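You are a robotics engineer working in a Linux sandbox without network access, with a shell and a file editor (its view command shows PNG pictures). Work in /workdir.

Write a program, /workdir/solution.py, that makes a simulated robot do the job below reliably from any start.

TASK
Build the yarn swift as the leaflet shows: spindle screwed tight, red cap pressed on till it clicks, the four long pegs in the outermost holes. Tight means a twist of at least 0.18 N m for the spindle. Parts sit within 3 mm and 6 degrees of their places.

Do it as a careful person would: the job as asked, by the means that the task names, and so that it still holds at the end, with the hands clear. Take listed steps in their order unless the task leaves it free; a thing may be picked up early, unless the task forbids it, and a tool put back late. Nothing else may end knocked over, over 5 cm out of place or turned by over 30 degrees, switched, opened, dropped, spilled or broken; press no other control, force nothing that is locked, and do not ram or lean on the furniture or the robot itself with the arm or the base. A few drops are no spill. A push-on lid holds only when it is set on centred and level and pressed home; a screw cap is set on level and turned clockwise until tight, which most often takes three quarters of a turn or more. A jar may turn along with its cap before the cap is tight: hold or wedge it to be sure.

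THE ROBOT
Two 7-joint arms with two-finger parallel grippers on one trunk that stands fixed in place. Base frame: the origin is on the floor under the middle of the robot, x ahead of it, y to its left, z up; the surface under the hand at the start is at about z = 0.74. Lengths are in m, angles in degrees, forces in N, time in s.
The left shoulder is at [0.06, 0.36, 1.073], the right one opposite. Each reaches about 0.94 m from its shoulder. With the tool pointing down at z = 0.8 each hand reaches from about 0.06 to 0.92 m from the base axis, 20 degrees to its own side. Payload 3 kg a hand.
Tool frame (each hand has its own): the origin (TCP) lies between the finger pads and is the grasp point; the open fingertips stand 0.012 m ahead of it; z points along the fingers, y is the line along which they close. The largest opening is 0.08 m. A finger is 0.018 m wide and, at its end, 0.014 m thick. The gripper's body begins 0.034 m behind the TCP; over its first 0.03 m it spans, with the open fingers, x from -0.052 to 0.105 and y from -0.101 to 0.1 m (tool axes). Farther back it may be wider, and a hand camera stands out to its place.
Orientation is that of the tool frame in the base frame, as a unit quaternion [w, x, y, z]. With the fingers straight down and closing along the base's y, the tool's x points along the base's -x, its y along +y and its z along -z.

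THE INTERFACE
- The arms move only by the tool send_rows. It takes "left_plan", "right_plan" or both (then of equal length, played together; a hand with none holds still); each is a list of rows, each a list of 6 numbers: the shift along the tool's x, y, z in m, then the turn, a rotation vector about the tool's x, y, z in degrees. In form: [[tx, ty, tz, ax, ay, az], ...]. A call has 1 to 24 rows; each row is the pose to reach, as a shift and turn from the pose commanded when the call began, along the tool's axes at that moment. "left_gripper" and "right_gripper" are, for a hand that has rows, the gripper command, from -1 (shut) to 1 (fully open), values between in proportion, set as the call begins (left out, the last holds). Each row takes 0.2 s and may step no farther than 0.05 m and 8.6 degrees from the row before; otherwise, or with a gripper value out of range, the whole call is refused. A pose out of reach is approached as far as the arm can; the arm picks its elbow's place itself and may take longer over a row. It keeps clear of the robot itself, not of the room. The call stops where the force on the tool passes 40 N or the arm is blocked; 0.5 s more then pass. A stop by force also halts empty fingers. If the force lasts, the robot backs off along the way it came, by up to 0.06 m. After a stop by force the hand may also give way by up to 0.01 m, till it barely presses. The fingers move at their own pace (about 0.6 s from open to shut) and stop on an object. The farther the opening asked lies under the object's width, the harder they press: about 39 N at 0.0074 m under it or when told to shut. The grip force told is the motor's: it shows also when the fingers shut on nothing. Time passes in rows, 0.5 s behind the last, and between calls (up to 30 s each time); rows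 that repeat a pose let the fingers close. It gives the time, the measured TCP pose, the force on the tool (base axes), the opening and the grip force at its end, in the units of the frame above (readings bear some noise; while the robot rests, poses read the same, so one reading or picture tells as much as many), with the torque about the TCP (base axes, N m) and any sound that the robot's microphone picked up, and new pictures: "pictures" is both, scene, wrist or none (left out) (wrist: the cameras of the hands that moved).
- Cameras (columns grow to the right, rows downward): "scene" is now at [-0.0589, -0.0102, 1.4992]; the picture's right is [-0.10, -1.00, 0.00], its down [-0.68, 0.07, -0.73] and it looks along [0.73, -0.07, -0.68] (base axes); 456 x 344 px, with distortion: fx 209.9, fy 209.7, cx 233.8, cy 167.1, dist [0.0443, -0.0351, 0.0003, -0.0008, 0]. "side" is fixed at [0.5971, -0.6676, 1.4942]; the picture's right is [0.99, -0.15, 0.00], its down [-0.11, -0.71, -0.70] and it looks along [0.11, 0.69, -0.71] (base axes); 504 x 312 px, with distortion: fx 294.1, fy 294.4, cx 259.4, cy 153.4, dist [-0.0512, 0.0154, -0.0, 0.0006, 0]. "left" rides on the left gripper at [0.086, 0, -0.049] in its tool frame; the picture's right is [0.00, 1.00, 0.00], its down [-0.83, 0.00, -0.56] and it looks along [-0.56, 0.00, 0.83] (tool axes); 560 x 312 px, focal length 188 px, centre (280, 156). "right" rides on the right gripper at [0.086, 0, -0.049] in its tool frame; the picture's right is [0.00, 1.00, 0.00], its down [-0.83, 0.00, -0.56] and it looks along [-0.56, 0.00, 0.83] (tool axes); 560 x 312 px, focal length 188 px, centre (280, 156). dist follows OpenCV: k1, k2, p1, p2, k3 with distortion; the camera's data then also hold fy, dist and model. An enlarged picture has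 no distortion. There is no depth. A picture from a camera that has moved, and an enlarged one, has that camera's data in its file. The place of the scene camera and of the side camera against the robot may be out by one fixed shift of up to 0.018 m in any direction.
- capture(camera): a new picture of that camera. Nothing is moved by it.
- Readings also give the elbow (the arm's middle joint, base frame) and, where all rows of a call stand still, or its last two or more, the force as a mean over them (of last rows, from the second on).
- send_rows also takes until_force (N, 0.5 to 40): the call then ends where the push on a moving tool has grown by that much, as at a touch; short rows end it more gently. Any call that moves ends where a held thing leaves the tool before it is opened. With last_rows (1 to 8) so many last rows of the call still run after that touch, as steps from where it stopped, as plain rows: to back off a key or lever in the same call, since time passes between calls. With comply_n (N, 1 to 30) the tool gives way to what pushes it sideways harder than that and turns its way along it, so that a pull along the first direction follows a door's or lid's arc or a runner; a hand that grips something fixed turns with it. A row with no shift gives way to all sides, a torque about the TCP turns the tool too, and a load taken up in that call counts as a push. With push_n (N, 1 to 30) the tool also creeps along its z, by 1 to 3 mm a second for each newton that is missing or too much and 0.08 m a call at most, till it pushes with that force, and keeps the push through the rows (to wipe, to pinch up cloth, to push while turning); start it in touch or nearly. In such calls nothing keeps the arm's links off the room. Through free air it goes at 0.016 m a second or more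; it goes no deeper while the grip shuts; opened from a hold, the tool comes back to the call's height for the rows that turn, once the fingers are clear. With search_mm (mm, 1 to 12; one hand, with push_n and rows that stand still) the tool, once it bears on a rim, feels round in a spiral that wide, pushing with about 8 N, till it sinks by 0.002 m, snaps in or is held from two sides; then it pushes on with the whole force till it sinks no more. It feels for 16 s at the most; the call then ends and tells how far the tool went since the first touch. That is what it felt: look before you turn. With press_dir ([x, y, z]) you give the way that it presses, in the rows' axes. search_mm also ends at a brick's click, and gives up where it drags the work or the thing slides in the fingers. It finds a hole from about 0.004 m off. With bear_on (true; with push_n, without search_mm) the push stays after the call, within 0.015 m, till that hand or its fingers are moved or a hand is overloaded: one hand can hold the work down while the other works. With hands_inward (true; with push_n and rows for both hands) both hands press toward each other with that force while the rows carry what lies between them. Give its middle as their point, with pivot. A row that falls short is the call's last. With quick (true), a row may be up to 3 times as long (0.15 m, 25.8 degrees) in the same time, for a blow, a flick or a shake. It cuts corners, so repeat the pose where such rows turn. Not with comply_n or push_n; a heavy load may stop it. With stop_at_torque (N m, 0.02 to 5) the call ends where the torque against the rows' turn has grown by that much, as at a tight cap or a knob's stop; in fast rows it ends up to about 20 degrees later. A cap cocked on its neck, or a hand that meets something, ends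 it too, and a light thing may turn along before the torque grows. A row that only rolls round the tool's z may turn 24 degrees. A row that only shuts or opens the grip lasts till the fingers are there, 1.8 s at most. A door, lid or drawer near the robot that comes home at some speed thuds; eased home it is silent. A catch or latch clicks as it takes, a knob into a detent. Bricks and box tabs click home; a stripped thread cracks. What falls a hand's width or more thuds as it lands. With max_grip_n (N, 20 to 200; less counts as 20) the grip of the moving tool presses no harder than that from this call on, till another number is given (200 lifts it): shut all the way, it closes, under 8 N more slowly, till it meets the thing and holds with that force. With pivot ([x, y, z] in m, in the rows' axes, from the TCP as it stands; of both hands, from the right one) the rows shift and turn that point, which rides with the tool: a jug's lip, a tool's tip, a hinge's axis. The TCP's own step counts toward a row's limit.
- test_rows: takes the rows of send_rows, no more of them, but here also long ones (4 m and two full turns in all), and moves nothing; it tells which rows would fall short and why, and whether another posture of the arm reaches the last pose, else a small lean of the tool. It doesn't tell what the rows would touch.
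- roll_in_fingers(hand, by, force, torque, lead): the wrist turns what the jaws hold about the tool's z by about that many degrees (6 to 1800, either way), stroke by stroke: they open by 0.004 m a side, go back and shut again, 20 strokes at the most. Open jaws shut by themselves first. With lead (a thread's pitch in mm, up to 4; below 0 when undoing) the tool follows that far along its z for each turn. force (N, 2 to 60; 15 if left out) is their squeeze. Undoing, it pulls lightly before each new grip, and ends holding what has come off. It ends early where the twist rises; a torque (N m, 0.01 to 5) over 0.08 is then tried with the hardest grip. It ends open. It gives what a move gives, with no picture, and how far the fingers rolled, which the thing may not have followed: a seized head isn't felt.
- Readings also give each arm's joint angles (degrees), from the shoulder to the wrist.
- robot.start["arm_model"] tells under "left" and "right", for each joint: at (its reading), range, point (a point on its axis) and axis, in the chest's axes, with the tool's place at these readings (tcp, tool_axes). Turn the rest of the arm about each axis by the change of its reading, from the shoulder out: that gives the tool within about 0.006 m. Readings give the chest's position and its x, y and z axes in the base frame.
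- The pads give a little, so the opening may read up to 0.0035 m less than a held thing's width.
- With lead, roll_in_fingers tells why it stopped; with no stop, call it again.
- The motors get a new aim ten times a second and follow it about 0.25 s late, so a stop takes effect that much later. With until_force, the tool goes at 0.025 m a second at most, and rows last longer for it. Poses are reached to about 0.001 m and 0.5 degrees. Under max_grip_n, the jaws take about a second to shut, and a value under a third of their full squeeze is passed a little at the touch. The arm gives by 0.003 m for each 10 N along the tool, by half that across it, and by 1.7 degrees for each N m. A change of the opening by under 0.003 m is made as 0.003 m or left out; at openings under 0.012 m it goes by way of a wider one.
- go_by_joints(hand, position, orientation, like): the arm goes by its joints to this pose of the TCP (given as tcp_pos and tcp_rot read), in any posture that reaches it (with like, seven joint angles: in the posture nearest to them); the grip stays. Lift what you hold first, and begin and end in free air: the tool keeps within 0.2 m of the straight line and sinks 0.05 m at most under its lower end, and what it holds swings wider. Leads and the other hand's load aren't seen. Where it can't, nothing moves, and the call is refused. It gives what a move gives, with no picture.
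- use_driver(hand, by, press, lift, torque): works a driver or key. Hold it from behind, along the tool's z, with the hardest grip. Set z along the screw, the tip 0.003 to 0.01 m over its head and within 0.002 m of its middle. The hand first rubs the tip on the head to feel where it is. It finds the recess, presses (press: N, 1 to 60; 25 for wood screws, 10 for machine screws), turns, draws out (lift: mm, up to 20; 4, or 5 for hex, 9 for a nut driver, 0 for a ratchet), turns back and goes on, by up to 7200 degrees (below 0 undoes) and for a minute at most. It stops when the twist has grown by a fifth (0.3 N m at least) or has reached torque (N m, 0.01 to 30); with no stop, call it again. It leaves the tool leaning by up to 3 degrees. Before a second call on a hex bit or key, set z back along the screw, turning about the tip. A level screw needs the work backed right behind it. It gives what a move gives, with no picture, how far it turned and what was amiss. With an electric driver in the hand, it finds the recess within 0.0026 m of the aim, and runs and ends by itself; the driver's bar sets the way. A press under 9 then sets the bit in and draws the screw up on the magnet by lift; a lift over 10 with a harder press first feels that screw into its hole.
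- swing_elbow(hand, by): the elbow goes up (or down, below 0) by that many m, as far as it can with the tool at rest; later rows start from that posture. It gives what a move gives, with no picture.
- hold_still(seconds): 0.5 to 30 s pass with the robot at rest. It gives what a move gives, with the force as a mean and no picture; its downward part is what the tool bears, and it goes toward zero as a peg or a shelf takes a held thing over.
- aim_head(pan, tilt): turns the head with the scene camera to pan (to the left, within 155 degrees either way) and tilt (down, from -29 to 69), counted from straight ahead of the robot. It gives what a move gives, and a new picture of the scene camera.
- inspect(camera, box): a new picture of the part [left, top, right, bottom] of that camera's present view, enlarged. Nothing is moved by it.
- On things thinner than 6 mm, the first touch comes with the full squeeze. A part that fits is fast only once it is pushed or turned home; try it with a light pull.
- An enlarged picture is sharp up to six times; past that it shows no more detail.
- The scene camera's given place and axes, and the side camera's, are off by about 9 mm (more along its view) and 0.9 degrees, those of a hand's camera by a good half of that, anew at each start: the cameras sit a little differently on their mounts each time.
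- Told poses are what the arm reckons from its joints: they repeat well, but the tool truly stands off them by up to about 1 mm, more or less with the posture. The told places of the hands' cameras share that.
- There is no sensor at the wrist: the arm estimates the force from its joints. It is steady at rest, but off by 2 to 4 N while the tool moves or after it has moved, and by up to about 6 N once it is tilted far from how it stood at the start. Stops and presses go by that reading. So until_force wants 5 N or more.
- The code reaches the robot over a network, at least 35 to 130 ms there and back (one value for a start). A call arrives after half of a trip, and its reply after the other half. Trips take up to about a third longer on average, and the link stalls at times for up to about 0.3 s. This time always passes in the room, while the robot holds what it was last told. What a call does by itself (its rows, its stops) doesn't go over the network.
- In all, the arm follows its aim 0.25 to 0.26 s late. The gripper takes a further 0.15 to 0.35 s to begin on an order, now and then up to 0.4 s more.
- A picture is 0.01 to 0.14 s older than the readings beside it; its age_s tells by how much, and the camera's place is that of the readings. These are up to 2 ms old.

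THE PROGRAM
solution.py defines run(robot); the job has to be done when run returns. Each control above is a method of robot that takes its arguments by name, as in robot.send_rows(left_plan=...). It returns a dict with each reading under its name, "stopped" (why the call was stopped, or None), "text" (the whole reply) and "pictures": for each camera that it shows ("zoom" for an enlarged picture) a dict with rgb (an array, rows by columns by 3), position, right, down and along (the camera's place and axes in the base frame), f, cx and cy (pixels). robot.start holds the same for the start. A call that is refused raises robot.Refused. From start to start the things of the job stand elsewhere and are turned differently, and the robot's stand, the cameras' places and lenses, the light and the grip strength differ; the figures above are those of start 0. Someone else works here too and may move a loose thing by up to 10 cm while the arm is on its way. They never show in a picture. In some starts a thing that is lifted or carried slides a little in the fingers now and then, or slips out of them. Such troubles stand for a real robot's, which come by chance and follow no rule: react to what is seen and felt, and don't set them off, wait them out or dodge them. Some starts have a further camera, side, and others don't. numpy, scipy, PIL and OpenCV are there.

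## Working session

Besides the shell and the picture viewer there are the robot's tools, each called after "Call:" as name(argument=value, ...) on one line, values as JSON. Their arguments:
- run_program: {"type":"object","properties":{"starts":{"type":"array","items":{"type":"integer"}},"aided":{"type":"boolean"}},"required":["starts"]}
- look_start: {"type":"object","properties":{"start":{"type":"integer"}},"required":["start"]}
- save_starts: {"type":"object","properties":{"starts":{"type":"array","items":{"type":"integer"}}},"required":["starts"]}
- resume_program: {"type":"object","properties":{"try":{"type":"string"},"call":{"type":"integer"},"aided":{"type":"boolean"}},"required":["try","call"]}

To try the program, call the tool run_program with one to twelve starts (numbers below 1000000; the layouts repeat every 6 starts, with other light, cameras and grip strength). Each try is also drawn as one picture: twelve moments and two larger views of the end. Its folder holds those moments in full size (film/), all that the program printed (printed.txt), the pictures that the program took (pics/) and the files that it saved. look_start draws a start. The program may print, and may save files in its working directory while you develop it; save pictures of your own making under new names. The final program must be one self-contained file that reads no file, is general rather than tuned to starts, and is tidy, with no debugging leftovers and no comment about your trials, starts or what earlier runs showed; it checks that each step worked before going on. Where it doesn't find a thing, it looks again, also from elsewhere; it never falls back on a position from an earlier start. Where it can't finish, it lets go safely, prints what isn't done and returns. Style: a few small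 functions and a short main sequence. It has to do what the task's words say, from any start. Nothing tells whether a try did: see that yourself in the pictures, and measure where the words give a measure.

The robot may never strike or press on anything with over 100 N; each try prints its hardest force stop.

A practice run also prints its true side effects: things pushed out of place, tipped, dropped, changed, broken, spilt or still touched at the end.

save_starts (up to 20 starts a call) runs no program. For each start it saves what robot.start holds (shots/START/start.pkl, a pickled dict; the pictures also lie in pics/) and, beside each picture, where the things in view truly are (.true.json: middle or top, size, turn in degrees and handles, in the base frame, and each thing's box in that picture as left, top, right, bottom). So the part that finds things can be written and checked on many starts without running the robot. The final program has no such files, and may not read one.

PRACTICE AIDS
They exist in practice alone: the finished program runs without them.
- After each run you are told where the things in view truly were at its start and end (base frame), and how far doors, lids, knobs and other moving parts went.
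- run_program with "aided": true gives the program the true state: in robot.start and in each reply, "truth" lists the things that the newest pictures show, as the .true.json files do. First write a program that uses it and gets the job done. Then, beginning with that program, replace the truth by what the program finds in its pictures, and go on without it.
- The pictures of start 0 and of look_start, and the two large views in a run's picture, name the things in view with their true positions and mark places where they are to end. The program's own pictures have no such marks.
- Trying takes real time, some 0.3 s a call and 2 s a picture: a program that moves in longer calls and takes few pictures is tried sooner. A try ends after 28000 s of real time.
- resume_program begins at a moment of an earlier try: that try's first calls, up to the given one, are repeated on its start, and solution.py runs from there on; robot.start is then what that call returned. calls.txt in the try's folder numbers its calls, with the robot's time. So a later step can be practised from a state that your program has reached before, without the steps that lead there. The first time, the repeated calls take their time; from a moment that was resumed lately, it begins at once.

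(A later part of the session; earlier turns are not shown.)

```bash
cd /workdir/dev; wc -l *.py; cat a_head.py b_vision.py
```

```text
   82 a_head.py
  279 b_vision.py
   91 base.py
   65 c_kit.py
  177 d_hand.py
   63 dbg.py
  241 e_bench.py
  343 f_steps.py
   45 g_main.py
    5 kin.py
   10 m1.py
   19 m2.py
   16 m3.py
   18 m4.py
   18 mont.py
   20 off.py
   10 show2.py
   15 showlog.py
   12 t_a.py
   43 t_cal.py
   32 t_cal2.py
   32 t_cal3.py
   19 t_cap.py
   17 t_col.py
   28 t_dim.py
   59 t_fing.py
   26 t_fing2.py
   32 t_fit.py
   22 t_peg.py
   17 t_reach.py
   19 t_surv.py
   50 vis.py
 1925 total
import cv2
import numpy as np
from scipy.optimize import least_squares
from scipy.spatial.transform import Rotation

MM = 0.001
TABLE = 0.74
X, Y, Z = np.eye(3)
CAMERA = np.array([0.086, 0, -0.049])
CAMERA_AXES = np.array([[0, -0.8273, -0.5618], [1, 0, 0], [0, -0.5618, 0.8273]])


class Trouble(Exception):
    """A step did not work."""


class Lost(Trouble):
    """Something is not where it was last seen."""


# ---------------------------------------------------------------- geometry

def vec(*a):
    return np.array(a, float)


def norm(v):
    return float(np.linalg.norm(v))


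def turn(rotvec):
    return Rotation.from_rotvec(rotvec, degrees=True).as_matrix()


def rotvec(R):
    return Rotation.from_matrix(R).as_rotvec(degrees=True)


def wrap(angle, period=360):
    return (angle + period / 2) % period - period / 2


def heading(v):
    return float(np.degrees(np.arctan2(v[1], v[0])))


def towards(yaw):
    return turn(Z * yaw)[:, 0]


def tool(side, tilt=0):
    """Fingers down and the camera towards the heading `side`; tilt raises the camera."""
    return turn(Z * (side + 180)) @ turn(Y * (180 + tilt))


class Pose:
    def __init__(self, p, R=np.eye(3)):
        self.p, self.R = np.array(p, float), R

    def __mul__(self, other):
        return Pose(self.p + self.R @ other.p, self.R @ other.R)

    def __call__(self, points):
        return np.asarray(points, float) @ self.R.T + self.p

    def inverse(self):
        return Pose(-self.R.T @ self.p, self.R.T)

    def moved(self, shift, spin=(0, 0, 0)):
        return Pose(self.p + shift, turn(spin) @ self.R)

    @property
    def yaw(self):
        return heading(self.R[:, 0])

    @property
    def lean(self):
        return float(np.degrees(np.arccos(np.clip(self.R[2, 2], -1, 1))))


def flat(x, y, z, yaw=0):
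    return Pose((x, y, z), turn(Z * yaw))


# ---------------------------------------------------------------- outlines
# An outline is a function of the eye's place. It gives points on the edges
# that can be seen from there, each with its edge's direction, in mm.

def line(a, b, spacing=3):
    a, b = vec(*a), vec(*b)
    n = max(3, round(norm(b - a) / spacing))
    points = a + (np.arange(n)[:, None] + 0.5) / n * (b - a)
    return np.c_[points, np.tile((b - a) / norm(b - a), (n, 1))]


def circle(r, z, x=0, facing=None):
    a = np.linspace(0, 2 * np.pi, round(18 + 2 * r), endpoint=False)
    c, s = np.cos(a), np.sin(a)
    edge = np.c_[x + r * c, r * s, z + 0 * a, -s, c, 0 * a]
    return edge if facing is None else edge[c * facing[0] + s * facing[1] > r]


def flanks(r, z0, z1, eye):
    """The two lines along which an upright cylinder meets its background."""
    d = norm(eye[:2])
    if d < 2 * r:
        return np.zeros((0, 6))
    ends = [r * towards(heading(eye) + s * np.degrees(np.arccos(r / d))) for s in (1, -1)]
    return np.vstack([line(e + z0 * Z, e + z1 * Z, 1.5) for e in ends])


def hidden(points, eye, low, high):
    """Which points lie behind a box."""
    ray = points - eye + 1e-12
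    a, b = (low - eye) / ray, (high - eye) / ray
    enter, leave = np.minimum(a, b).max(-1), np.maximum(a, b).min(-1)
    return (enter < leave) & (enter < 1) & (leave > 0)


def bar(length, width, height, holes=(), notch=0):
    """A bar along x that stands on z = 0; notch is 1 if its lap is cut from above, -1 from below."""
    l, w, n = length / 2, width / 2, width / 2 + 0.3

    def outline(eye):
        edges = [circle(r, height / 2 if notch > 0 and x == 0 else height, x) for x, r in holes]
        for s in (1, -1):
            edges.append(line((s * l, -w, height), (s * l, w, height), 2))
            if s * eye[0] > l:
                edges.append(line((s * l, -w, 0), (s * l, w, 0)))
            if notch > 0:
                edges.append(line((s * n, -w, height), (s * n, w, height), 2))
            for z, cut in [(height, notch > 0)] + [(0, notch < 0)] * int(s * eye[1] > w):
                edges += [line((t * n * cut, s * w, z), (t * l, s * w, z)) for t in (1, -1)]
                if cut:
                    edges.append(line((-n, s * w, height / 2), (n, s * w, height / 2)))
        edges = np.vstack(edges)
        corners = np.sort(vec((n + 0.3, 0.3 - w, 0.3), (l - 0.3, w - 0.3, height - 0.3)) * (np.sign(eye[0]), 1, 1), 0)
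        return edges[~hidden(edges[:, :3], eye, *corners)]
    return outline


def ring(r, height, bore=4.22):
    return lambda eye: np.vstack([circle(r, height), circle(bore, height), circle(r, 0, facing=eye)])


def turned(*profile):
    """A solid of revolution about z, given by (radius, height) from the bottom up."""
    r, z = np.array([(0, profile[0][1]), *profile, (0, profile[-1][1])], float).T
    slopes = np.arctan2(-np.diff(r), np.diff(z))

    def outline(eye):
        edges, away = [], max(norm(eye[:2]), 1e-6)
        for i in range(1, len(slopes)):
            rim = circle(r[i], z[i])
            outward = rim[:, :2] @ eye[:2] / r[i] - r[i]
            a, b = (np.cos(s) * outward + np.sin(s) * (eye[2] - z[i]) > 0 for s in slopes[i - 1:i + 1])
            edges.append(rim[(a != b) | (a & (abs(slopes[i] - slopes[i - 1]) > 0.9))])
            cosine = (r[i] - np.tan(slopes[i]) * (eye[2] - z[i])) / away
            for s in (1, -1) if abs(cosine) < 1 else ():
                out = towards(heading(eye) + s * np.degrees(np.arccos(cosine)))
                edges.append(line(out * r[i] + Z * z[i], out * r[i + 1] + Z * z[i + 1], 2))
        edges = np.vstack(edges)
        rays = edges[:, None, :3] + np.arange(1, 50)[:, None] / 50 * (eye - edges[:, None, :3]) * 100 / norm(eye)
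        inside = np.hypot(rays[..., 0], rays[..., 1]) < np.interp(rays[..., 2], z, r) - 0.2
        return edges[~inside.any(1)]
    return outline


def with_shaft(outline, z0, z1):
    """An outline with the spindle's shaft standing out of it."""
    return lambda eye: np.vstack([outline(eye), flanks(4, z0, z1 - 2.5, eye), circle(2.5, z1)])


def collar(eye):
    return np.vstack([circle(14.7, 34), circle(14.7, 18, facing=eye)])


def fingers(opening):
    """The sharp edges of both fingertips, in the tool's frame."""
    ends = [((7.85, 12.5, 10.5), (7.85, 1, 10.5)), ((8.72, 9.46, 8), (8.85, 9.42, -5)),
            ((8.8, 14.35, 8), (8.8, 14.43, -5)), ((-8.97, 7.5, -5.36), (-8.97, 1, -5.28)),
            ((8, 8.05, -5.85), (-8, 8.03, -5.81)), ((9, 16.43, -7), (10, 22.9, -18.3)),
            ((-9, 8.2, -6.1), (-9.15, 9.65, -8.95))]
    one = np.vstack([line(a, b, 0.7) for a, b in ends]) + vec(0, opening / 2 / MM, 0, 0, 0, 0)
    return lambda eye: np.vstack([one, one * vec(1, -1, 1, 1, -1, 1)])


# ---------------------------------------------------------------- pictures

class Picture:
    """A hand camera's picture, with the boxes (pose, low and high corner) that hide things in it."""

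    def __init__(self, data, tcp, mount, screens=()):
        self.rgb = data["rgb"].astype(np.float32)
        self.f, self.centre = data["f"], vec(data["cx"], data["cy"]) - 0.5
        self.tcp, self.screens = tcp, list(screens)
        self.camera = tcp * mount
        self.blurred = {}

    def pixels(self, points):
        d = (points - self.camera.p) @ self.camera.R
        return d[..., :2] / np.maximum(d[..., 2:], MM) * self.f + self.centre

    def sample(self, pixels, blur=0.7):
        blur = round(blur, 1)
        if blur not in self.blurred:
            self.blurred[blur] = cv2.GaussianBlur(self.rgb, (0, 0), blur)
        pixels = pixels.astype(np.float32)
        return cv2.remap(self.blurred[blur], pixels[..., 0], pixels[..., 1], cv2.INTER_LINEAR,
                         borderMode=cv2.BORDER_REPLICATE)

    def shows(self, points):
        u = self.pixels(points)
        seen = np.all((u > 3) & (u < np.array(self.rgb.shape[1::-1]) - 4), axis=-1)
        for pose, low, high in self.screens:
            seen &= ~hidden(pose.inverse()(points), pose.inverse()(self.camera.p), low, high)
        return seen

    def trace(self, outline, pose):
        """The outline's points in view (in the part's frame), their pixels and their normals."""
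        edges = outline(pose.inverse()(self.camera.p) / MM)
        edges = edges[self.shows(pose(edges[:, :3] * MM))]
        points = edges[:, :3] * MM
        u = self.pixels(pose(points))
        t = self.pixels(pose(points + edges[:, 3:] * 0.1 * MM)) - u
        t /= np.linalg.norm(t, axis=1, keepdims=True) + 1e-12
        return points, u, np.c_[t[:, 1], -t[:, 0]]

    def edges(self, u, n, reach):
        """For each pixel, the likeliest edge along its normal, and whether there is one."""
        k = np.arange(-reach - 1.5, reach + 1.6, 0.5)
        across = u[:, None] + n[:, None] * k[:, None]
        along = np.c_[n[:, 1], -n[:, 0]][:, None]
        profile = sum(self.sample(across + along * o) for o in (-1, 0, 1)) / 3
        g, k = np.linalg.norm(profile[:, 4:] - profile[:, :-4], axis=2), k[3:-3]
        peaks = (g[:, 1:-1] >= g[:, 2:]) & (g[:, 1:-1] >= g[:, :-2]) & (g[:, 1:-1] > 7)
        j = np.argmax(peaks * np.sqrt(g[:, 1:-1]) * np.exp(-0.5 * (k / reach) ** 2), axis=1)
        a, b, c = (g[np.arange(len(u)), j + i] for i in range(3))
        offset = k[j] + 0.25 * (a - c) / np.minimum(a - 2 * b + c, -1e-6)
        return u + n * offset[:, None], peaks.any(1)

    def per_mm(self, point):
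        return self.f * MM / max((point - self.camera.p) @ self.camera.R[:, 2], 0.03)


def grid(half, step):
    n = int(np.ceil(half / step))
    return np.arange(-n, n + 1) * step


def scan(picture, outline, pose, half, swing=0, axes=(X, Y)):
    """The pose, within half (mm) and swing (degrees) in the axes' plane, whose outline lies on most edges."""
    step = max(0.5, half / 14, 1 / picture.per_mm(pose.p))
    span = max(1.0, step * picture.per_mm(pose.p))
    a, b = np.meshgrid(grid(half, step), grid(half, step))
    shifts = (a.reshape(-1, 1) * axes[0] + b.reshape(-1, 1) * axes[1]) * MM
    points = picture.trace(outline, pose)[0]
    if len(points) < 12:
        return pose
    best = (-1, pose)
    for angle in grid(swing, np.degrees(step * MM / np.linalg.norm(points, axis=1).mean())):
        turned = pose.moved(0, np.cross(*axes) * angle)
        points, _, n = picture.trace(outline, turned)
        if len(points) < 12:
            continue
        u = picture.pixels(turned(points) + shifts[:, None])
        g = picture.sample(u + n * span, span * 0.6) - picture.sample(u - n * span, span * 0.6)
        g = np.linalg.norm(g, axis=2)
        score = (g / (g + 25)).mean(1)
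        if score.max() > best[0]:
            best = (score.max(), turned.moved(shifts[score.argmax()]))
    return best[1]


def match(picture, outline, pose, reach):
    """The outline's points in view, the edges found near them, their normals, and how many were sought."""
    points, u, n = picture.trace(outline, pose)
    if not len(points):
        return points, u, n, 0
    found, ok = picture.edges(u, n, reach)
    return points[ok], found[ok], n[ok], len(points)


def misfit(picture, pose, matched):
    points, found, n, _ = matched
    return ((picture.pixels(pose(points)) - found) * n).sum(1)


def fit(pictures, outline, pose, spread, prior=None):
    """Lays the outline on the pictures' edges. spread is how far (mm, degrees) the pose may be
    from the prior. Gives the pose and the share of the outline that lies on edges."""
    prior = prior or pose
    x = np.r_[(pose.p - prior.p) / MM, rotvec(pose.R @ prior.R.T)]

    def posed(x):
        return prior.moved(x[:3] * MM, x[3:])

    for mm, least in ((1.2, 3), (0.6, 2), (0.3, 1.5), (0.3, 1.5)):
        matches = [match(p, outline, posed(x), max(least, mm * p.per_mm(pose.p))) for p in pictures]

        def errors(x):
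            e = np.concatenate([misfit(p, posed(x), m) for p, m in zip(pictures, matches)])
            return np.r_[np.sign(e) * np.sqrt(np.log1p((e * 4 / least) ** 2)), 2 * x / spread]
        x = least_squares(errors, x, method="lm", max_nfev=120).x
    hits = sum((abs(misfit(p, posed(x), m)) < max(1, 0.3 * p.per_mm(pose.p))).sum() for p, m in zip(pictures, matches))
    return posed(x), hits / max(30, sum(m[3] for m in matches))


def share(picture, outline, pose):
    """How much of the outline lies on edges."""
    matched = match(picture, outline, pose, 2)
    return (np.abs(misfit(picture, pose, matched)) < 1.2).sum() / max(12, matched[3])


# ---------------------------------------------------------------- the table from above

CELL = 3 * MM
CELLS = np.stack(np.meshgrid(np.arange(0.42, 1.04, CELL), np.arange(-0.75, 0.75, CELL), indexing="ij"), -1)
# Each colour's log(red / green), log(green / blue) and log brightness, less those of the table.
COLOURS = [("table", (0, 0, 0)), ("table", (0.03, 0.03, -0.5)), ("white", (0.14, 0.07, 0.3)),
           ("pale", (0.24, 0.29, 0.15)), ("pale", (0.32, 0.42, 0.1)), ("dark", (0.45, 0.28, -0.47)),
           ("brass", (0.39, 0.77, -0.41)), ("red", (1.2, 0.13, -0.6)), ("blue", (-0.25, -0.48, -0.4))]


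def top_view(pictures, z, colours):
    """For each cell at height z, the share of the pictures that show one of the colours there."""
    points = np.dstack([CELLS, np.full(CELLS.shape[:2], z)])
    votes, views = np.zeros((2,) + CELLS.shape[:2], np.float32)
    wanted = np.array([name in colours for name, _ in COLOURS])
    for picture in pictures:
        seen = picture.shows(points)
        r, g, b = np.log(picture.sample(picture.pixels(points), 0.5) + 5).transpose(2, 0, 1)
        tint = np.dstack([r - g, g - b, (r + g + b) / 3])
        tint -= np.median(tint[seen & (CELLS[..., 0] > 0.56)], axis=0)
        gaps = [(((tint - c) * vec(1, 1, 0.4)) ** 2).sum(2) for _, c in COLOURS]
        votes += seen & wanted[np.argmin(gaps, axis=0)]
        views += seen
    return votes / np.maximum(views, 1)


def stencil(length, width, yaw, is_round):
    """A kernel that gives 1 on a patch of this shape with another colour all round it."""
    k = grid(length / 2 + 0.025, CELL)
    u, v = np.abs(np.tensordot(turn(-Z * yaw)[:2, :2], np.meshgrid(k, k, indexing="ij"), 1))
    out = np.hypot(u, v) - width / 2 if is_round else np.maximum(u - length / 2, v - width / 2)
    inside, band = out < 0, (out > 3 * MM) & (out < 12 * MM)
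    return (inside / inside.sum() - band / band.sum()).astype(np.float32)


def patches(view, length, width, is_round, count=4):
    """The likeliest patches of a shape in a top view, as (score, x, y, yaw)."""
    yaws = [0] if is_round else np.arange(0, 180, np.clip(0.8 / length, 2, 10))
    scores = np.array([cv2.filter2D(view, -1, stencil(length, width, a, is_round)) for a in yaws])
    best, found = scores.max(0), []
    for _ in range(count):
        i, j = np.unravel_index(best.argmax(), best.shape)
        yaw = yaws[scores[:, i, j].argmax()]
        found.append((float(best[i, j]), *CELLS[i, j], yaw))
        near = np.abs((CELLS - CELLS[i, j]) @ turn(Z * yaw)[:2, :2])
        best[(near[..., 0] < length * 0.7) & (near[..., 1] < width)] = -1
    return found
```

```bash
cd /workdir/dev; cat c_kit.py d_hand.py
```

```text
# ---------------------------------------------------------------- the kit

class Thing:
    """A part or a tray. Its origin is the middle of its underside; sizes are given in mm."""

    def __init__(self, name, size, colours, outline, tray=None, slot=None, blocks=None):
        self.name, self.colours, self.outline, self.tray = name, colours, outline, tray
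        self.size = vec(*size) * MM
        self.is_round = size[0] == size[1]
        self.slot = None if slot is None else Pose(vec(*slot) * MM)
        self.blocks = np.array(blocks or [(size[0] / 2, size[1] / 2, 0, size[2])]) * MM
        self.hull = np.vstack([self.surface(*block) for block in self.blocks])
        self.pose = None
        self.built = False
        self.play = 2 if size[2] > 4 * size[0] and not blocks else 0.2
        self.whole = self

    def surface(self, l, w, z0, z1):
        if self.is_round:
            rim = circle(l / MM, 0)[::3, :2] * MM
        else:
            rim = np.array([(x, y) for x in np.linspace(-l, l, int(l / 0.005)) for y in (-w, w)])
        return np.array([(x, y, z) for x, y in rim for z in np.linspace(z0, z1, 2 + int((z1 - z0) / 0.025))])

    def distance(self, points):
        """How far the points keep from the thing and from the space under it."""
        x, y, z = self.pose.inverse()(points).T
        gaps = []
        for l, w, _, top in self.blocks:
            across = np.hypot(x, y) - l if self.is_round else np.maximum(abs(x) - l, abs(y) - w)
            gaps.append(np.maximum(across, z - top).min())
        return min(gaps)

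    def screens(self, margin):
        return [(self.pose, vec(-l, -w, z0) - margin, vec(l, w, z1) + margin) for l, w, z0, z1 in self.blocks]


PEG_HOLES = [(s * r, 4.75) for s in (1, -1) for r in (130, 170, 210)]
ANY = ("white", "pale", "dark", "brass", "red")


class Kit:
    def __init__(self):
        pale = ("pale",)
        self.board = Thing("parts board", (190, 130, 24), ANY, bar(190, 130, 24))
        self.holder = Thing("peg holder", (230, 50, 20), pale, bar(230, 50, 20))
        self.foot = Thing("swift foot", (240, 40, 20), pale, bar(240, 40, 20, [(0, 4.2), (0, 7)], 1))
        self.cross = Thing("cross foot", (240, 40, 20), pale, bar(240, 40, 20, [(0, 4.5)], -1))
        self.dark = Thing("dark arm", (460, 30, 16), ("dark",), bar(460, 30, 16, PEG_HOLES + [(0, 4.2)], 1))
        self.pale = Thing("pale arm", (460, 30, 16), pale,
                          bar(460, 30, 16, PEG_HOLES + [(0, 4.2), (75, 3.2), (-75, 3.2)], -1))
        self.spindle = Thing("spindle", (8, 8, 80), ("white",), with_shaft(collar, 34, 79.5), self.board,
                             (-40, -35, 6), [(4, 4, 0, 80), (15, 15, 18, 34)])
        self.spacer = Thing("spacer ring", (36, 36, 10), ("dark",), ring(18, 10), self.board, (-55, 35, 32))
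        self.bearing = Thing("bearing washer", (42, 42, 5), ("white",), ring(21, 5), self.board, (10, 35, 32))
        self.washer = Thing("top washer", (28, 28, 5), ("brass",), ring(14, 5), self.board, (65, 35, 32))
        self.cap = Thing("red cap", (26, 26, 24), ("red",), turned((12, 0), (12, 9.5), (12.9, 15), (11, 21), (5.5, 24)), self.board, (40, -35, 24))
        self.pegs = [Thing(f"skein peg {i + 1}", (14, 14, 104), pale, turned((3, 0), (4.5, 1.5), (4.5, 14), (7, 14), (6.95, 100.2), (4, 104.4)), self.holder, (x, 0, 6.3))
                     for i, x in enumerate((-45, 0, 45, 90))]
        self.blue = Thing("yarn end peg", (13, 13, 54), ("blue",), turned((2, 0), (3, 1), (3, 14), (6.5, 14), (6.5, 50.6), (3.7, 54.2)), self.holder, (-90, 0, 6.3))
        self.rotor = [self.dark, self.pale, *self.pegs, self.blue]
        self.things = [self.board, self.holder, self.foot, self.cross, self.dark, self.pale, self.spindle,
                       self.spacer, self.bearing, self.washer, self.cap, *self.pegs, self.blue]


# ---------------------------------------------------------------- hands

def shell(x0, x1, w, z0, z1):
    """Points on the face and the sides of a box."""
    xs, ys = np.linspace(x0, x1, 5), np.linspace(-w, w, 2 + w // 5)
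    return [(x, y, z) for z in np.linspace(z0, z1, 3) for x in xs for y in ys if z == z0 or x in (x0, x1) or abs(y) == w]


BODY = np.array(shell(-24, 24, 103, -33, -110) + shell(-55, -24, 21, -43, -88) + shell(73, 117, 21, -46, -92))


def gripper_hull(opening):
    """Points on the fingers and on the gripper's body, in the tool's frame."""
    w = opening / 2 / MM
    tips = [(x, w + y, z) for x, z in ((-9, -5), (9, -5), (-9, 9), (9, 9), (-6, 12), (6, 12), (0, 12))
            for y in (0, 7, 14.5)]
    shanks = [(x, w + y, z) for x in (-10, 10) for y, z in ((16, -7), (23, -18), (32, -30))]
    half = np.array(tips + shanks)
    return np.vstack([half, half * (1, -1, 1), BODY]) * MM


class Hand:
    def __init__(self, robot, name, reading, sounds):
        self.robot, self.name, self.reading, self.sounds = robot, name, reading, sounds
        self.sign = 1 if name == "left" else -1
        self.shoulder = vec(0.06, 0.36 * self.sign, 1.073)
        self.mount = Pose(CAMERA, CAMERA_AXES)
        self.load = None
        self.grasp = None

    def call(self, control, **arguments):
        reply = getattr(self.robot, control)(**arguments)
        self.reading.update(reply)
        self.sounds += [line for line in reply["text"].splitlines() if line.startswith("heard")]
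        if self.load:
            self.load.pose = self.pose * self.grasp
            if "left the tool" in (reply.get("stopped") or ""):
                part, self.load = self.load, None
                raise Lost(f"the {part.name} slipped out of the fingers")
        return reply

    @property
    def pose(self):
        w, x, y, z = self.reading[self.name + "_tcp_rot"]
        return Pose(self.reading[self.name + "_tcp_pos"], Rotation.from_quat([x, y, z, w]).as_matrix())

    @property
    def force(self):
        return vec(*self.reading[self.name + "_wrist_force"])

    @property
    def opening(self):
        return self.reading[self.name + "_opening"]

    def mid_side(self, pose):
        """The camera's heading with the wrist in the middle of its range."""
        return heading(pose((0, 0, -0.2)) - self.shoulder) + 135 * self.sign

    def side(self, pose):
        """The camera's heading, counted so that the wrist turns through its own range."""
        middle = self.mid_side(pose)
        return middle + wrap(heading(pose.R[:, 1]) + 90 - middle)

    def reaches(self, pose):
        arm = (pose((0, 0, -0.207)) - self.shoulder) @ pose.R
        return (np.hypot(arm[2], norm(arm[:2]) - 0.088) < 0.708
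                and abs(self.side(pose) - self.mid_side(pose)) < 156)

    def path(self, start, goal, step=0.04, spin=7.5):
        a, b = self.side(start), self.side(goal)
        first = turn(-Z * a) @ start.R
        rest = rotvec(turn(-Z * b) @ goal.R @ first.T)
        n = int(max(norm(goal.p - start.p) / step, (abs(b - a) + norm(rest)) / spin)) + 1
        return [Pose(start.p + f * (goal.p - start.p), turn(Z * (a + f * (b - a))) @ turn(f * rest) @ first)
                for f in np.arange(1, n + 1) / n]

    def follow(self, poses, width=None, **options):
        if width is not None:
            options[self.name + "_gripper"] = float(np.clip(width / 0.04 - 1, -1, 1))
        for chunk in np.array_split(poses, (len(poses) - 1) // 24 + 1):
            steps = [self.pose.inverse() * pose for pose in chunk]
            options[self.name + "_plan"] = [np.r_[s.p, rotvec(s.R)].tolist() for s in steps]
            reply = self.call("send_rows", **options)
            if not reply["stopped"] and "out of reach" in reply["text"]:
                reply["stopped"] = "out of reach"
            if reply["stopped"]:
                break
        return reply

    def move(self, *goals, step=0.04, spin=7.5, **options):
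        poses = [self.pose]
        for goal in goals:
            poses += self.path(poses[-1], goal, step, spin) + [goal]
        reply = self.follow(poses[1:], **options)
        if "left the tool" in (reply["stopped"] or ""):
            return self.move(goals[-1], step=step, spin=spin, **options)
        return reply

    def rise(self, height, **options):
        return self.move(self.pose.moved(Z * height), **options)

    def jaws(self, width):
        return self.follow([self.pose] * 5, width)

    def relax(self):
        """Gives way until the tool no longer pushes."""
        for _ in range(5):
            if norm(self.force) < 3.5:
                break
            self.move(self.pose.moved(self.force * vec(0.2, 0.2, 0.35) * MM))

    def carry(self, *goals, **options):
        """Moves so that the load comes to the goals."""
        return self.move(*(goal * self.grasp.inverse() for goal in goals), **options)

    def ease(self, seat, entry):
        """Feels the load past an edge at this height over its seat: down in small steps, sideways while it bears."""
        self.carry(seat.moved(Z * (entry + 2 * MM)), step=4 * MM, until_force=8)
        self.carry(seat.moved(Z * (entry + 1.2 * MM)))
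        free = self.force[2]
        for k in range(24):
            height, bears = self.load.pose.p[2] - seat.p[2], self.force[2] - free > 4
            if height < entry - 2.5 * MM and not bears:
                print("   eased", k)  # DEBUG
                return True
            step = towards(137 * k) * 0.7 + Z * 0.3 if bears else Z * -0.7
            self.carry(seat.moved(Z * height + step * MM))
        print("   not eased", (self.load.pose.p - seat.p) / MM, self.force[2] - free)  # DEBUG
        return False

    def press(self, force, spin=0, rows=3, **options):
        """Pushes straight down, and turns clockwise about the vertical meanwhile."""
        poses = [self.pose.moved(0, -Z * spin * (k + 1) / rows) for k in range(rows)]
        return self.follow(poses, push_n=force, press_dir=(-self.pose.R[2]).tolist(), **options)

    def screens(self):
        """The fingers, as boxes."""
        w = self.opening / 2
        boxes = [((-0.01, w - 0.5 * MM, -0.008), (0.01, w + 0.016, 0.0125)),
                 ((-0.012, w + 0.006, -0.02), (0.012, w + 0.026, -0.005)),
                 ((-0.016, w + 0.006, -0.06), (0.016, w + 0.05, -0.018))]
        return [(self.pose * Pose((0, 0, 0), np.diag([1, s, 1])), vec(*low), vec(*high))
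                for low, high in boxes for s in (1, -1)]

    def picture(self, points=None, margin=0.01):
        """A new picture, enlarged so that it holds the points with a margin."""
        box = np.array([0, 0, 560, 312])
        if points is not None:
            d = (self.pose * self.mount).inverse()(np.reshape(points, (-1, 3)))
            d[:, 2] = np.maximum(d[:, 2], 0.03)
            u, pad = d[:, :2] / d[:, 2:] * 188 + (280, 156), margin * 188 / d[:, 2:]
            low, high = np.maximum((u - pad).min(0), 0), np.minimum((u + pad).max(0), (560, 312))
            half = np.clip(((high - low) / (560, 312)).max(), 0.2, 1) * vec(280, 156)
            middle = np.clip((low + high) / 2, half, (560, 312) - half)
            box = np.r_[middle - half, middle + half].round().astype(int)
        if box[2] - box[0] > 500:
            data = self.call("capture", camera=self.name)["pictures"][self.name]
        else:
            data = self.call("inspect", camera=self.name, box=box.tolist())["pictures"]["zoom"]
        return Picture(data, self.pose, self.mount, self.screens())

    def calibrate(self):
        """Finds how the camera sits on the gripper from where it sees the open fingers."""
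        outline, spread = fingers(self.opening), vec(30, 30, 30, 1, 1, 1)
        tcp, ray = self.pose, self.pose.R @ CAMERA / norm(CAMERA)
        for margin, half in ((0.025, 16), (0.006, 2)):
            picture = self.picture(tcp(outline(None)[:, :3] * MM), margin)
            picture.screens = []
            axes = (tcp.R[:, 1], np.cross(tcp.R[:, 1], ray))
            guesses = [scan(picture, outline, tcp.moved(ray * d * MM), half, 0, axes) for d in grid(half - 2, 4)]
            seen, quality = max((fit([picture], outline, g, spread, tcp) for g in guesses), key=lambda r: r[1])
            if quality < 0.7:
                return False
            self.mount = seen.inverse() * picture.camera
        return True
```

```bash
cd /workdir/dev; cat e_bench.py
```

```text
# ---------------------------------------------------------------- the bench

HOVER = 0.075


def both_ways(pose):
    return [pose, pose * flat(0, 0, 0, 180)]


def any_way(pose):
    return [flat(*pose.p, yaw) for yaw in range(0, 360, 10)]


def bar_grips(offsets, tilts):
    """Grips across a bar, as the tool's pose in the bar's frame; the bar's middle lies on the camera's side."""
    return [Pose(-towards(side) * offset * MM + Z * 0.016, tool(side, tilt))
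            for offset in offsets for tilt in tilts for side in (0, 180)]


def round_grips(part, height, tilts, depths=(0,)):
    """Grips on an upright round part, those with the camera on its far side first."""
    away = heading(part.pose.p - vec(0.06, np.sign(part.pose.p[1]) * 0.36, 0)) - part.pose.yaw
    axes = [tool(away + side, tilt) for tilt in tilts for side in sorted(range(-90, 91, 10), key=abs)]
    return [Pose((Z * height - R[:, 2] * depth) * MM, R) for depth in depths for R in axes]


class Bench(Kit):
    """Both hands, and where everything was last seen."""

    def __init__(self, robot):
        super().__init__()
        reading, self.sounds = dict(robot.start), []
        self.hands = [Hand(robot, name, reading, self.sounds) for name in ("right", "left")]
        self.edge = None
        self.helper = None
        self.surveys = 0
        self.stale = True

    # ------------------------------------------------------------ moving

    def clearance(self, points, skip=()):
        return min([t.distance(points) for t in self.things if t.pose and t not in skip], default=1)

    def admits(self, hand, tcp, part, margin=2 * MM):
        """Whether the hand can hold the part at this pose without touching anything else."""
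        if not hand.reaches(tcp.moved((tcp.p - hand.shoulder) * margin)):
            return False
        points = tcp(gripper_hull(part.size[1] + 0.012))
        return points[:, 2].min() > TABLE + MM and self.clearance(points, [part]) > margin

    def travel(self, hand, goal, width=None):
        """Goes to the goal at the lowest height at which the way is clear."""
        points = gripper_hull(max(hand.opening, width or 0))
        if hand.load:
            points = np.vstack([points, hand.grasp(hand.load.hull)])
        start, top = hand.pose, max(hand.pose.p[2], goal.p[2])
        for z in np.arange(top, top + 0.25, 0.012):
            up, over = (Pose((*pose.p[:2], z), pose.R) for pose in (start, goal))
            swept = np.vstack([pose(points) for pose in hand.path(up, over, 0.02, 5)])
            if self.clearance(swept, [hand.load]) > 0.009 and swept[:, 2].min() > TABLE + 2 * MM:
                break
        reply = hand.move(up, over, goal, step=0.025 if hand.load else 0.04, width=width)
        if reply["stopped"]:
            raise Trouble(f"the {hand.name} hand was stopped on its way: {reply['stopped']}")

    def retire(self, hand):
        rest = Pose((0.52, 0.5 * hand.sign, 0.98), tool(45 * hand.sign, 0))
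        if norm(hand.pose.p - rest.p) > 0.01 and not hand.load and hand is not self.helper:
            self.travel(hand, rest)

    def make_way(self, hand):
        self.retire(next(other for other in self.hands if other is not hand))

    # ------------------------------------------------------------ looking

    def overlook(self, hand):
        """Takes the hand high over the table, to another place each time."""
        x, y = ((0.57, 0.22), (0.6, 0.36), (0.54, 0.14))[self.surveys % 3]
        self.travel(hand, Pose((x, y * hand.sign, 1.04), tool(0, 38)), None if hand.load else 0.08)

    def prepare(self):
        for hand in self.hands:
            hand.rise(max(0.0, 1.0 - hand.pose.p[2]))
            for self.surveys in range(3):
                self.overlook(hand)
                if hand.calibrate():
                    break
            else:
                raise Trouble(f"the {hand.name} camera does not see its fingers")
        self.surveys = 0

    def survey(self):
        """Looks over the whole table and notes where the trays and the loose bars lie."""
        for hand in self.hands:
            self.overlook(hand)
        self.surveys += 1
        pictures = [hand.picture() for hand in self.hands]
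        floor = top_view(pictures, TABLE, ("table", "white"))[:, 80:-80].mean(1) < 0.3
        self.edge = self.edge or CELLS[np.flatnonzero(floor[:70]).max(initial=0), 0, 0]
        found = [t for t in self.things if t.built]
        for kind in ([self.board], [self.dark], [self.pale], [self.holder, self.foot, self.cross]):
            sought = [t for t in kind if not t.built and not self.holding(t)]
            places = [flat(*t.pose.p[:2], TABLE, t.pose.yaw) for t in sought if t.pose]
            places += self.spots(pictures, kind[0], 0.015, found, len(kind) + 1)
            if self.board in kind:
                places += [place * flat(0, 0, 0, 90) for place in places]
            for place in places:
                if sought and all(norm(place.p - t.pose.p) > 0.02 for t in found):
                    thing = self.identify(place, sought)
                    found += [thing] * bool(thing)
                    sought = [t for t in sought if t is not thing]
        for tray, mark in ((self.holder, self.blue), (self.board, self.cap)):
            for seen in self.spots(pictures, mark, 0.042) if tray.pose and mark.tray else []:
                tray.pose = min(both_ways(tray.pose), key=lambda p: norm((p * mark.slot).p - seen.p))
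        for thing in self.things:
            if thing.tray and thing.tray.pose and not self.holding(thing):
                thing.pose = thing.tray.pose * thing.slot
        missing = [t.name for t in self.things if not t.pose]
        if missing:
            raise Lost("not found: " + ", ".join(missing))
        self.stale = False

    def spots(self, pictures, thing, height, taken=(), count=1):
        """Where patches of the thing's colour and shape show, apart from the things that are taken."""
        view = top_view(pictures, TABLE + height, thing.colours) * (CELLS[..., 0] > self.edge)
        for other in taken:
            cells = np.abs((CELLS - other.pose.p[:2]) @ other.pose.R[:2, :2])
            view[np.all(cells < other.size[:2] / 2 + 8 * MM, axis=2)] = 0
        found = patches(view.astype(np.float32), *thing.size[:2], thing.is_round, count)
        return [flat(x, y, TABLE, yaw) for score, x, y, yaw in found if score > 0.3]

    def identify(self, place, things):
        """Which of the things lies about at this place on the table, if any."""
        hand = min(self.hands, key=lambda hand: norm(hand.pose.p - place.p))
        picture = hand.picture(place(things[0].hull), 0.025)
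        spread = vec(20, 20, 0.1, 0.05, 0.05, 9)
        fits = [(*fit([picture], t.outline, scan(picture, t.outline, place, 14, 6), spread), t) for t in things]
        pose, quality, thing = max(fits, key=lambda f: f[1])
        log_fit(picture, thing.outline, pose, quality, thing.name, ["%.2f" % f[1] for f in fits])  # DEBUG
        if quality > 0.65:
            thing.pose = min(both_ways(pose), key=lambda p: abs(wrap(p.yaw - (thing.pose or pose).yaw)))
            return thing

    def view(self, hand, thing, margin, points=None):
        """A picture of the thing, with all that may hide it."""
        if points is None:
            points = thing.pose(thing.hull[np.abs(thing.hull[:, 0]) < 0.125])
        picture = hand.picture(points, (margin + 4) * MM)
        for other in self.things:
            if other.pose and other not in (thing, thing.whole):
                picture.screens += other.screens(MM if other is hand.load else -2 * MM)
        return picture

    def sight(self, hand, thing, half, swing=0, spread=None, points=None, outline=None):
        """Measures a thing that stands within half (mm) and swing (degrees) of where it was last seen."""
        outline, spread = outline or thing.outline, spread or (9, 9, 0.5, thing.play, thing.play, 3)
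        picture = self.view(hand, thing, half, points)
        guess = scan(picture, outline, thing.pose, half, 0 if thing.is_round else swing or half / 3)
        pose, quality = fit([picture], outline, guess, vec(*spread))
        log_fit(picture, outline, pose, quality, thing.name)  # DEBUG
        if quality < 0.6:
            raise Lost(f"the {thing.name} is not seen where it should be")
        self.place(thing, pose)

    def place(self, thing, pose):
        """Notes a thing's pose; if it is part of the swift, the other parts go with it."""
        before, after = (flat(*p.p[:2], 0, p.yaw) for p in (thing.pose, pose))
        group = next((g for g in (self.rotor, [self.foot, self.cross]) if thing in g and not thing.is_round), [])
        for other in self.things:
            if thing.built and other.built:
                other.pose = after * before.inverse() * other.pose if other in group else other.pose.moved(after.p - before.p)
        thing.pose = pose

    # ------------------------------------------------------------ handling

    def holding(self, part):
        return next((hand for hand in self.hands if hand.load is part), None)

    def choose(self, part, pose, grips, goals, margin=2 * MM):
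        """The first grip, and its hand, that serves both with the part at the pose and at one of its goals."""
        hands = sorted(self.hands, key=lambda hand: norm(hand.shoulder - pose.p))
        for grip in grips:
            for hand in hands:
                if self.admits(hand, pose * grip, part, margin) and any(self.admits(hand, g * grip, part) for g in goals):
                    return hand, grip
        return None, None

    def close_on(self, hand, part, grip):
        goal = part.pose * grip
        hand.move(goal.moved(Z * 0.03), step=0.02)
        if hand.move(goal, step=0.005, until_force=10)["stopped"]:
            raise Lost(f"the fingers met something over the {part.name}")
        for _ in range(3):
            if norm(hand.pose.p - goal.p) > 0.7 * MM:
                hand.move(goal)
        hand.jaws(0)

    def pick(self, part, grips, goals):
        """Finds the part and closes a hand on it."""
        if self.holding(part):
            return self.holding(part)
        for half in (14, 4):
            hand, grip = self.choose(part, part.pose, grips, goals)
            if not hand:
                raise Trouble(f"no way to grip the {part.name}")
            hover = (part.pose * grip).moved(Z * HOVER)
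            if half < 14 and norm(hover.p - hand.pose.p) < 0.02 and norm(rotvec(hover.R @ hand.pose.R.T)) < 12:
                break
            self.make_way(hand)
            self.travel(hand, hover, part.size[1] + 0.012)
            self.sight(hand, part, half)
        self.close_on(hand, part, grip)
        hand.load, hand.grasp = part, hand.pose.inverse() * part.pose
        hand.grasp.p[1] -= hand.grasp(grip.p)[1]
        self.check_load(hand)
        return hand

    def check_load(self, hand):
        """Measures anew how the load sits in the fingers."""
        part = hand.load
        if not -4 * MM < hand.opening - part.size[1] < 2 * MM:
            hand.load = None
            raise Lost(f"the {part.name} is not in the fingers")
        axes = hand.pose.R.T[[0, 2]]
        for half, swing in ((2, 0), (18, 16)):
            picture = self.view(hand, part, half)
            guess = scan(picture, part.outline, part.pose, half, swing, axes)
            pose, quality = fit([picture], part.outline, guess, vec(3, 3, 3, 3, 3, 3))
            log_fit(picture, part.outline, pose, quality, "held " + part.name)  # DEBUG
            if quality > 0.7:
                hand.grasp, part.pose = hand.pose.inverse() * pose, pose
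                return
        raise Trouble(f"the {part.name} is not seen in the fingers")

    def release(self, hand):
        part, hand.load = hand.load, None
        hand.relax()
        hand.jaws(part.size[1] + 0.012)
        hand.rise(HOVER, step=0.02)
```

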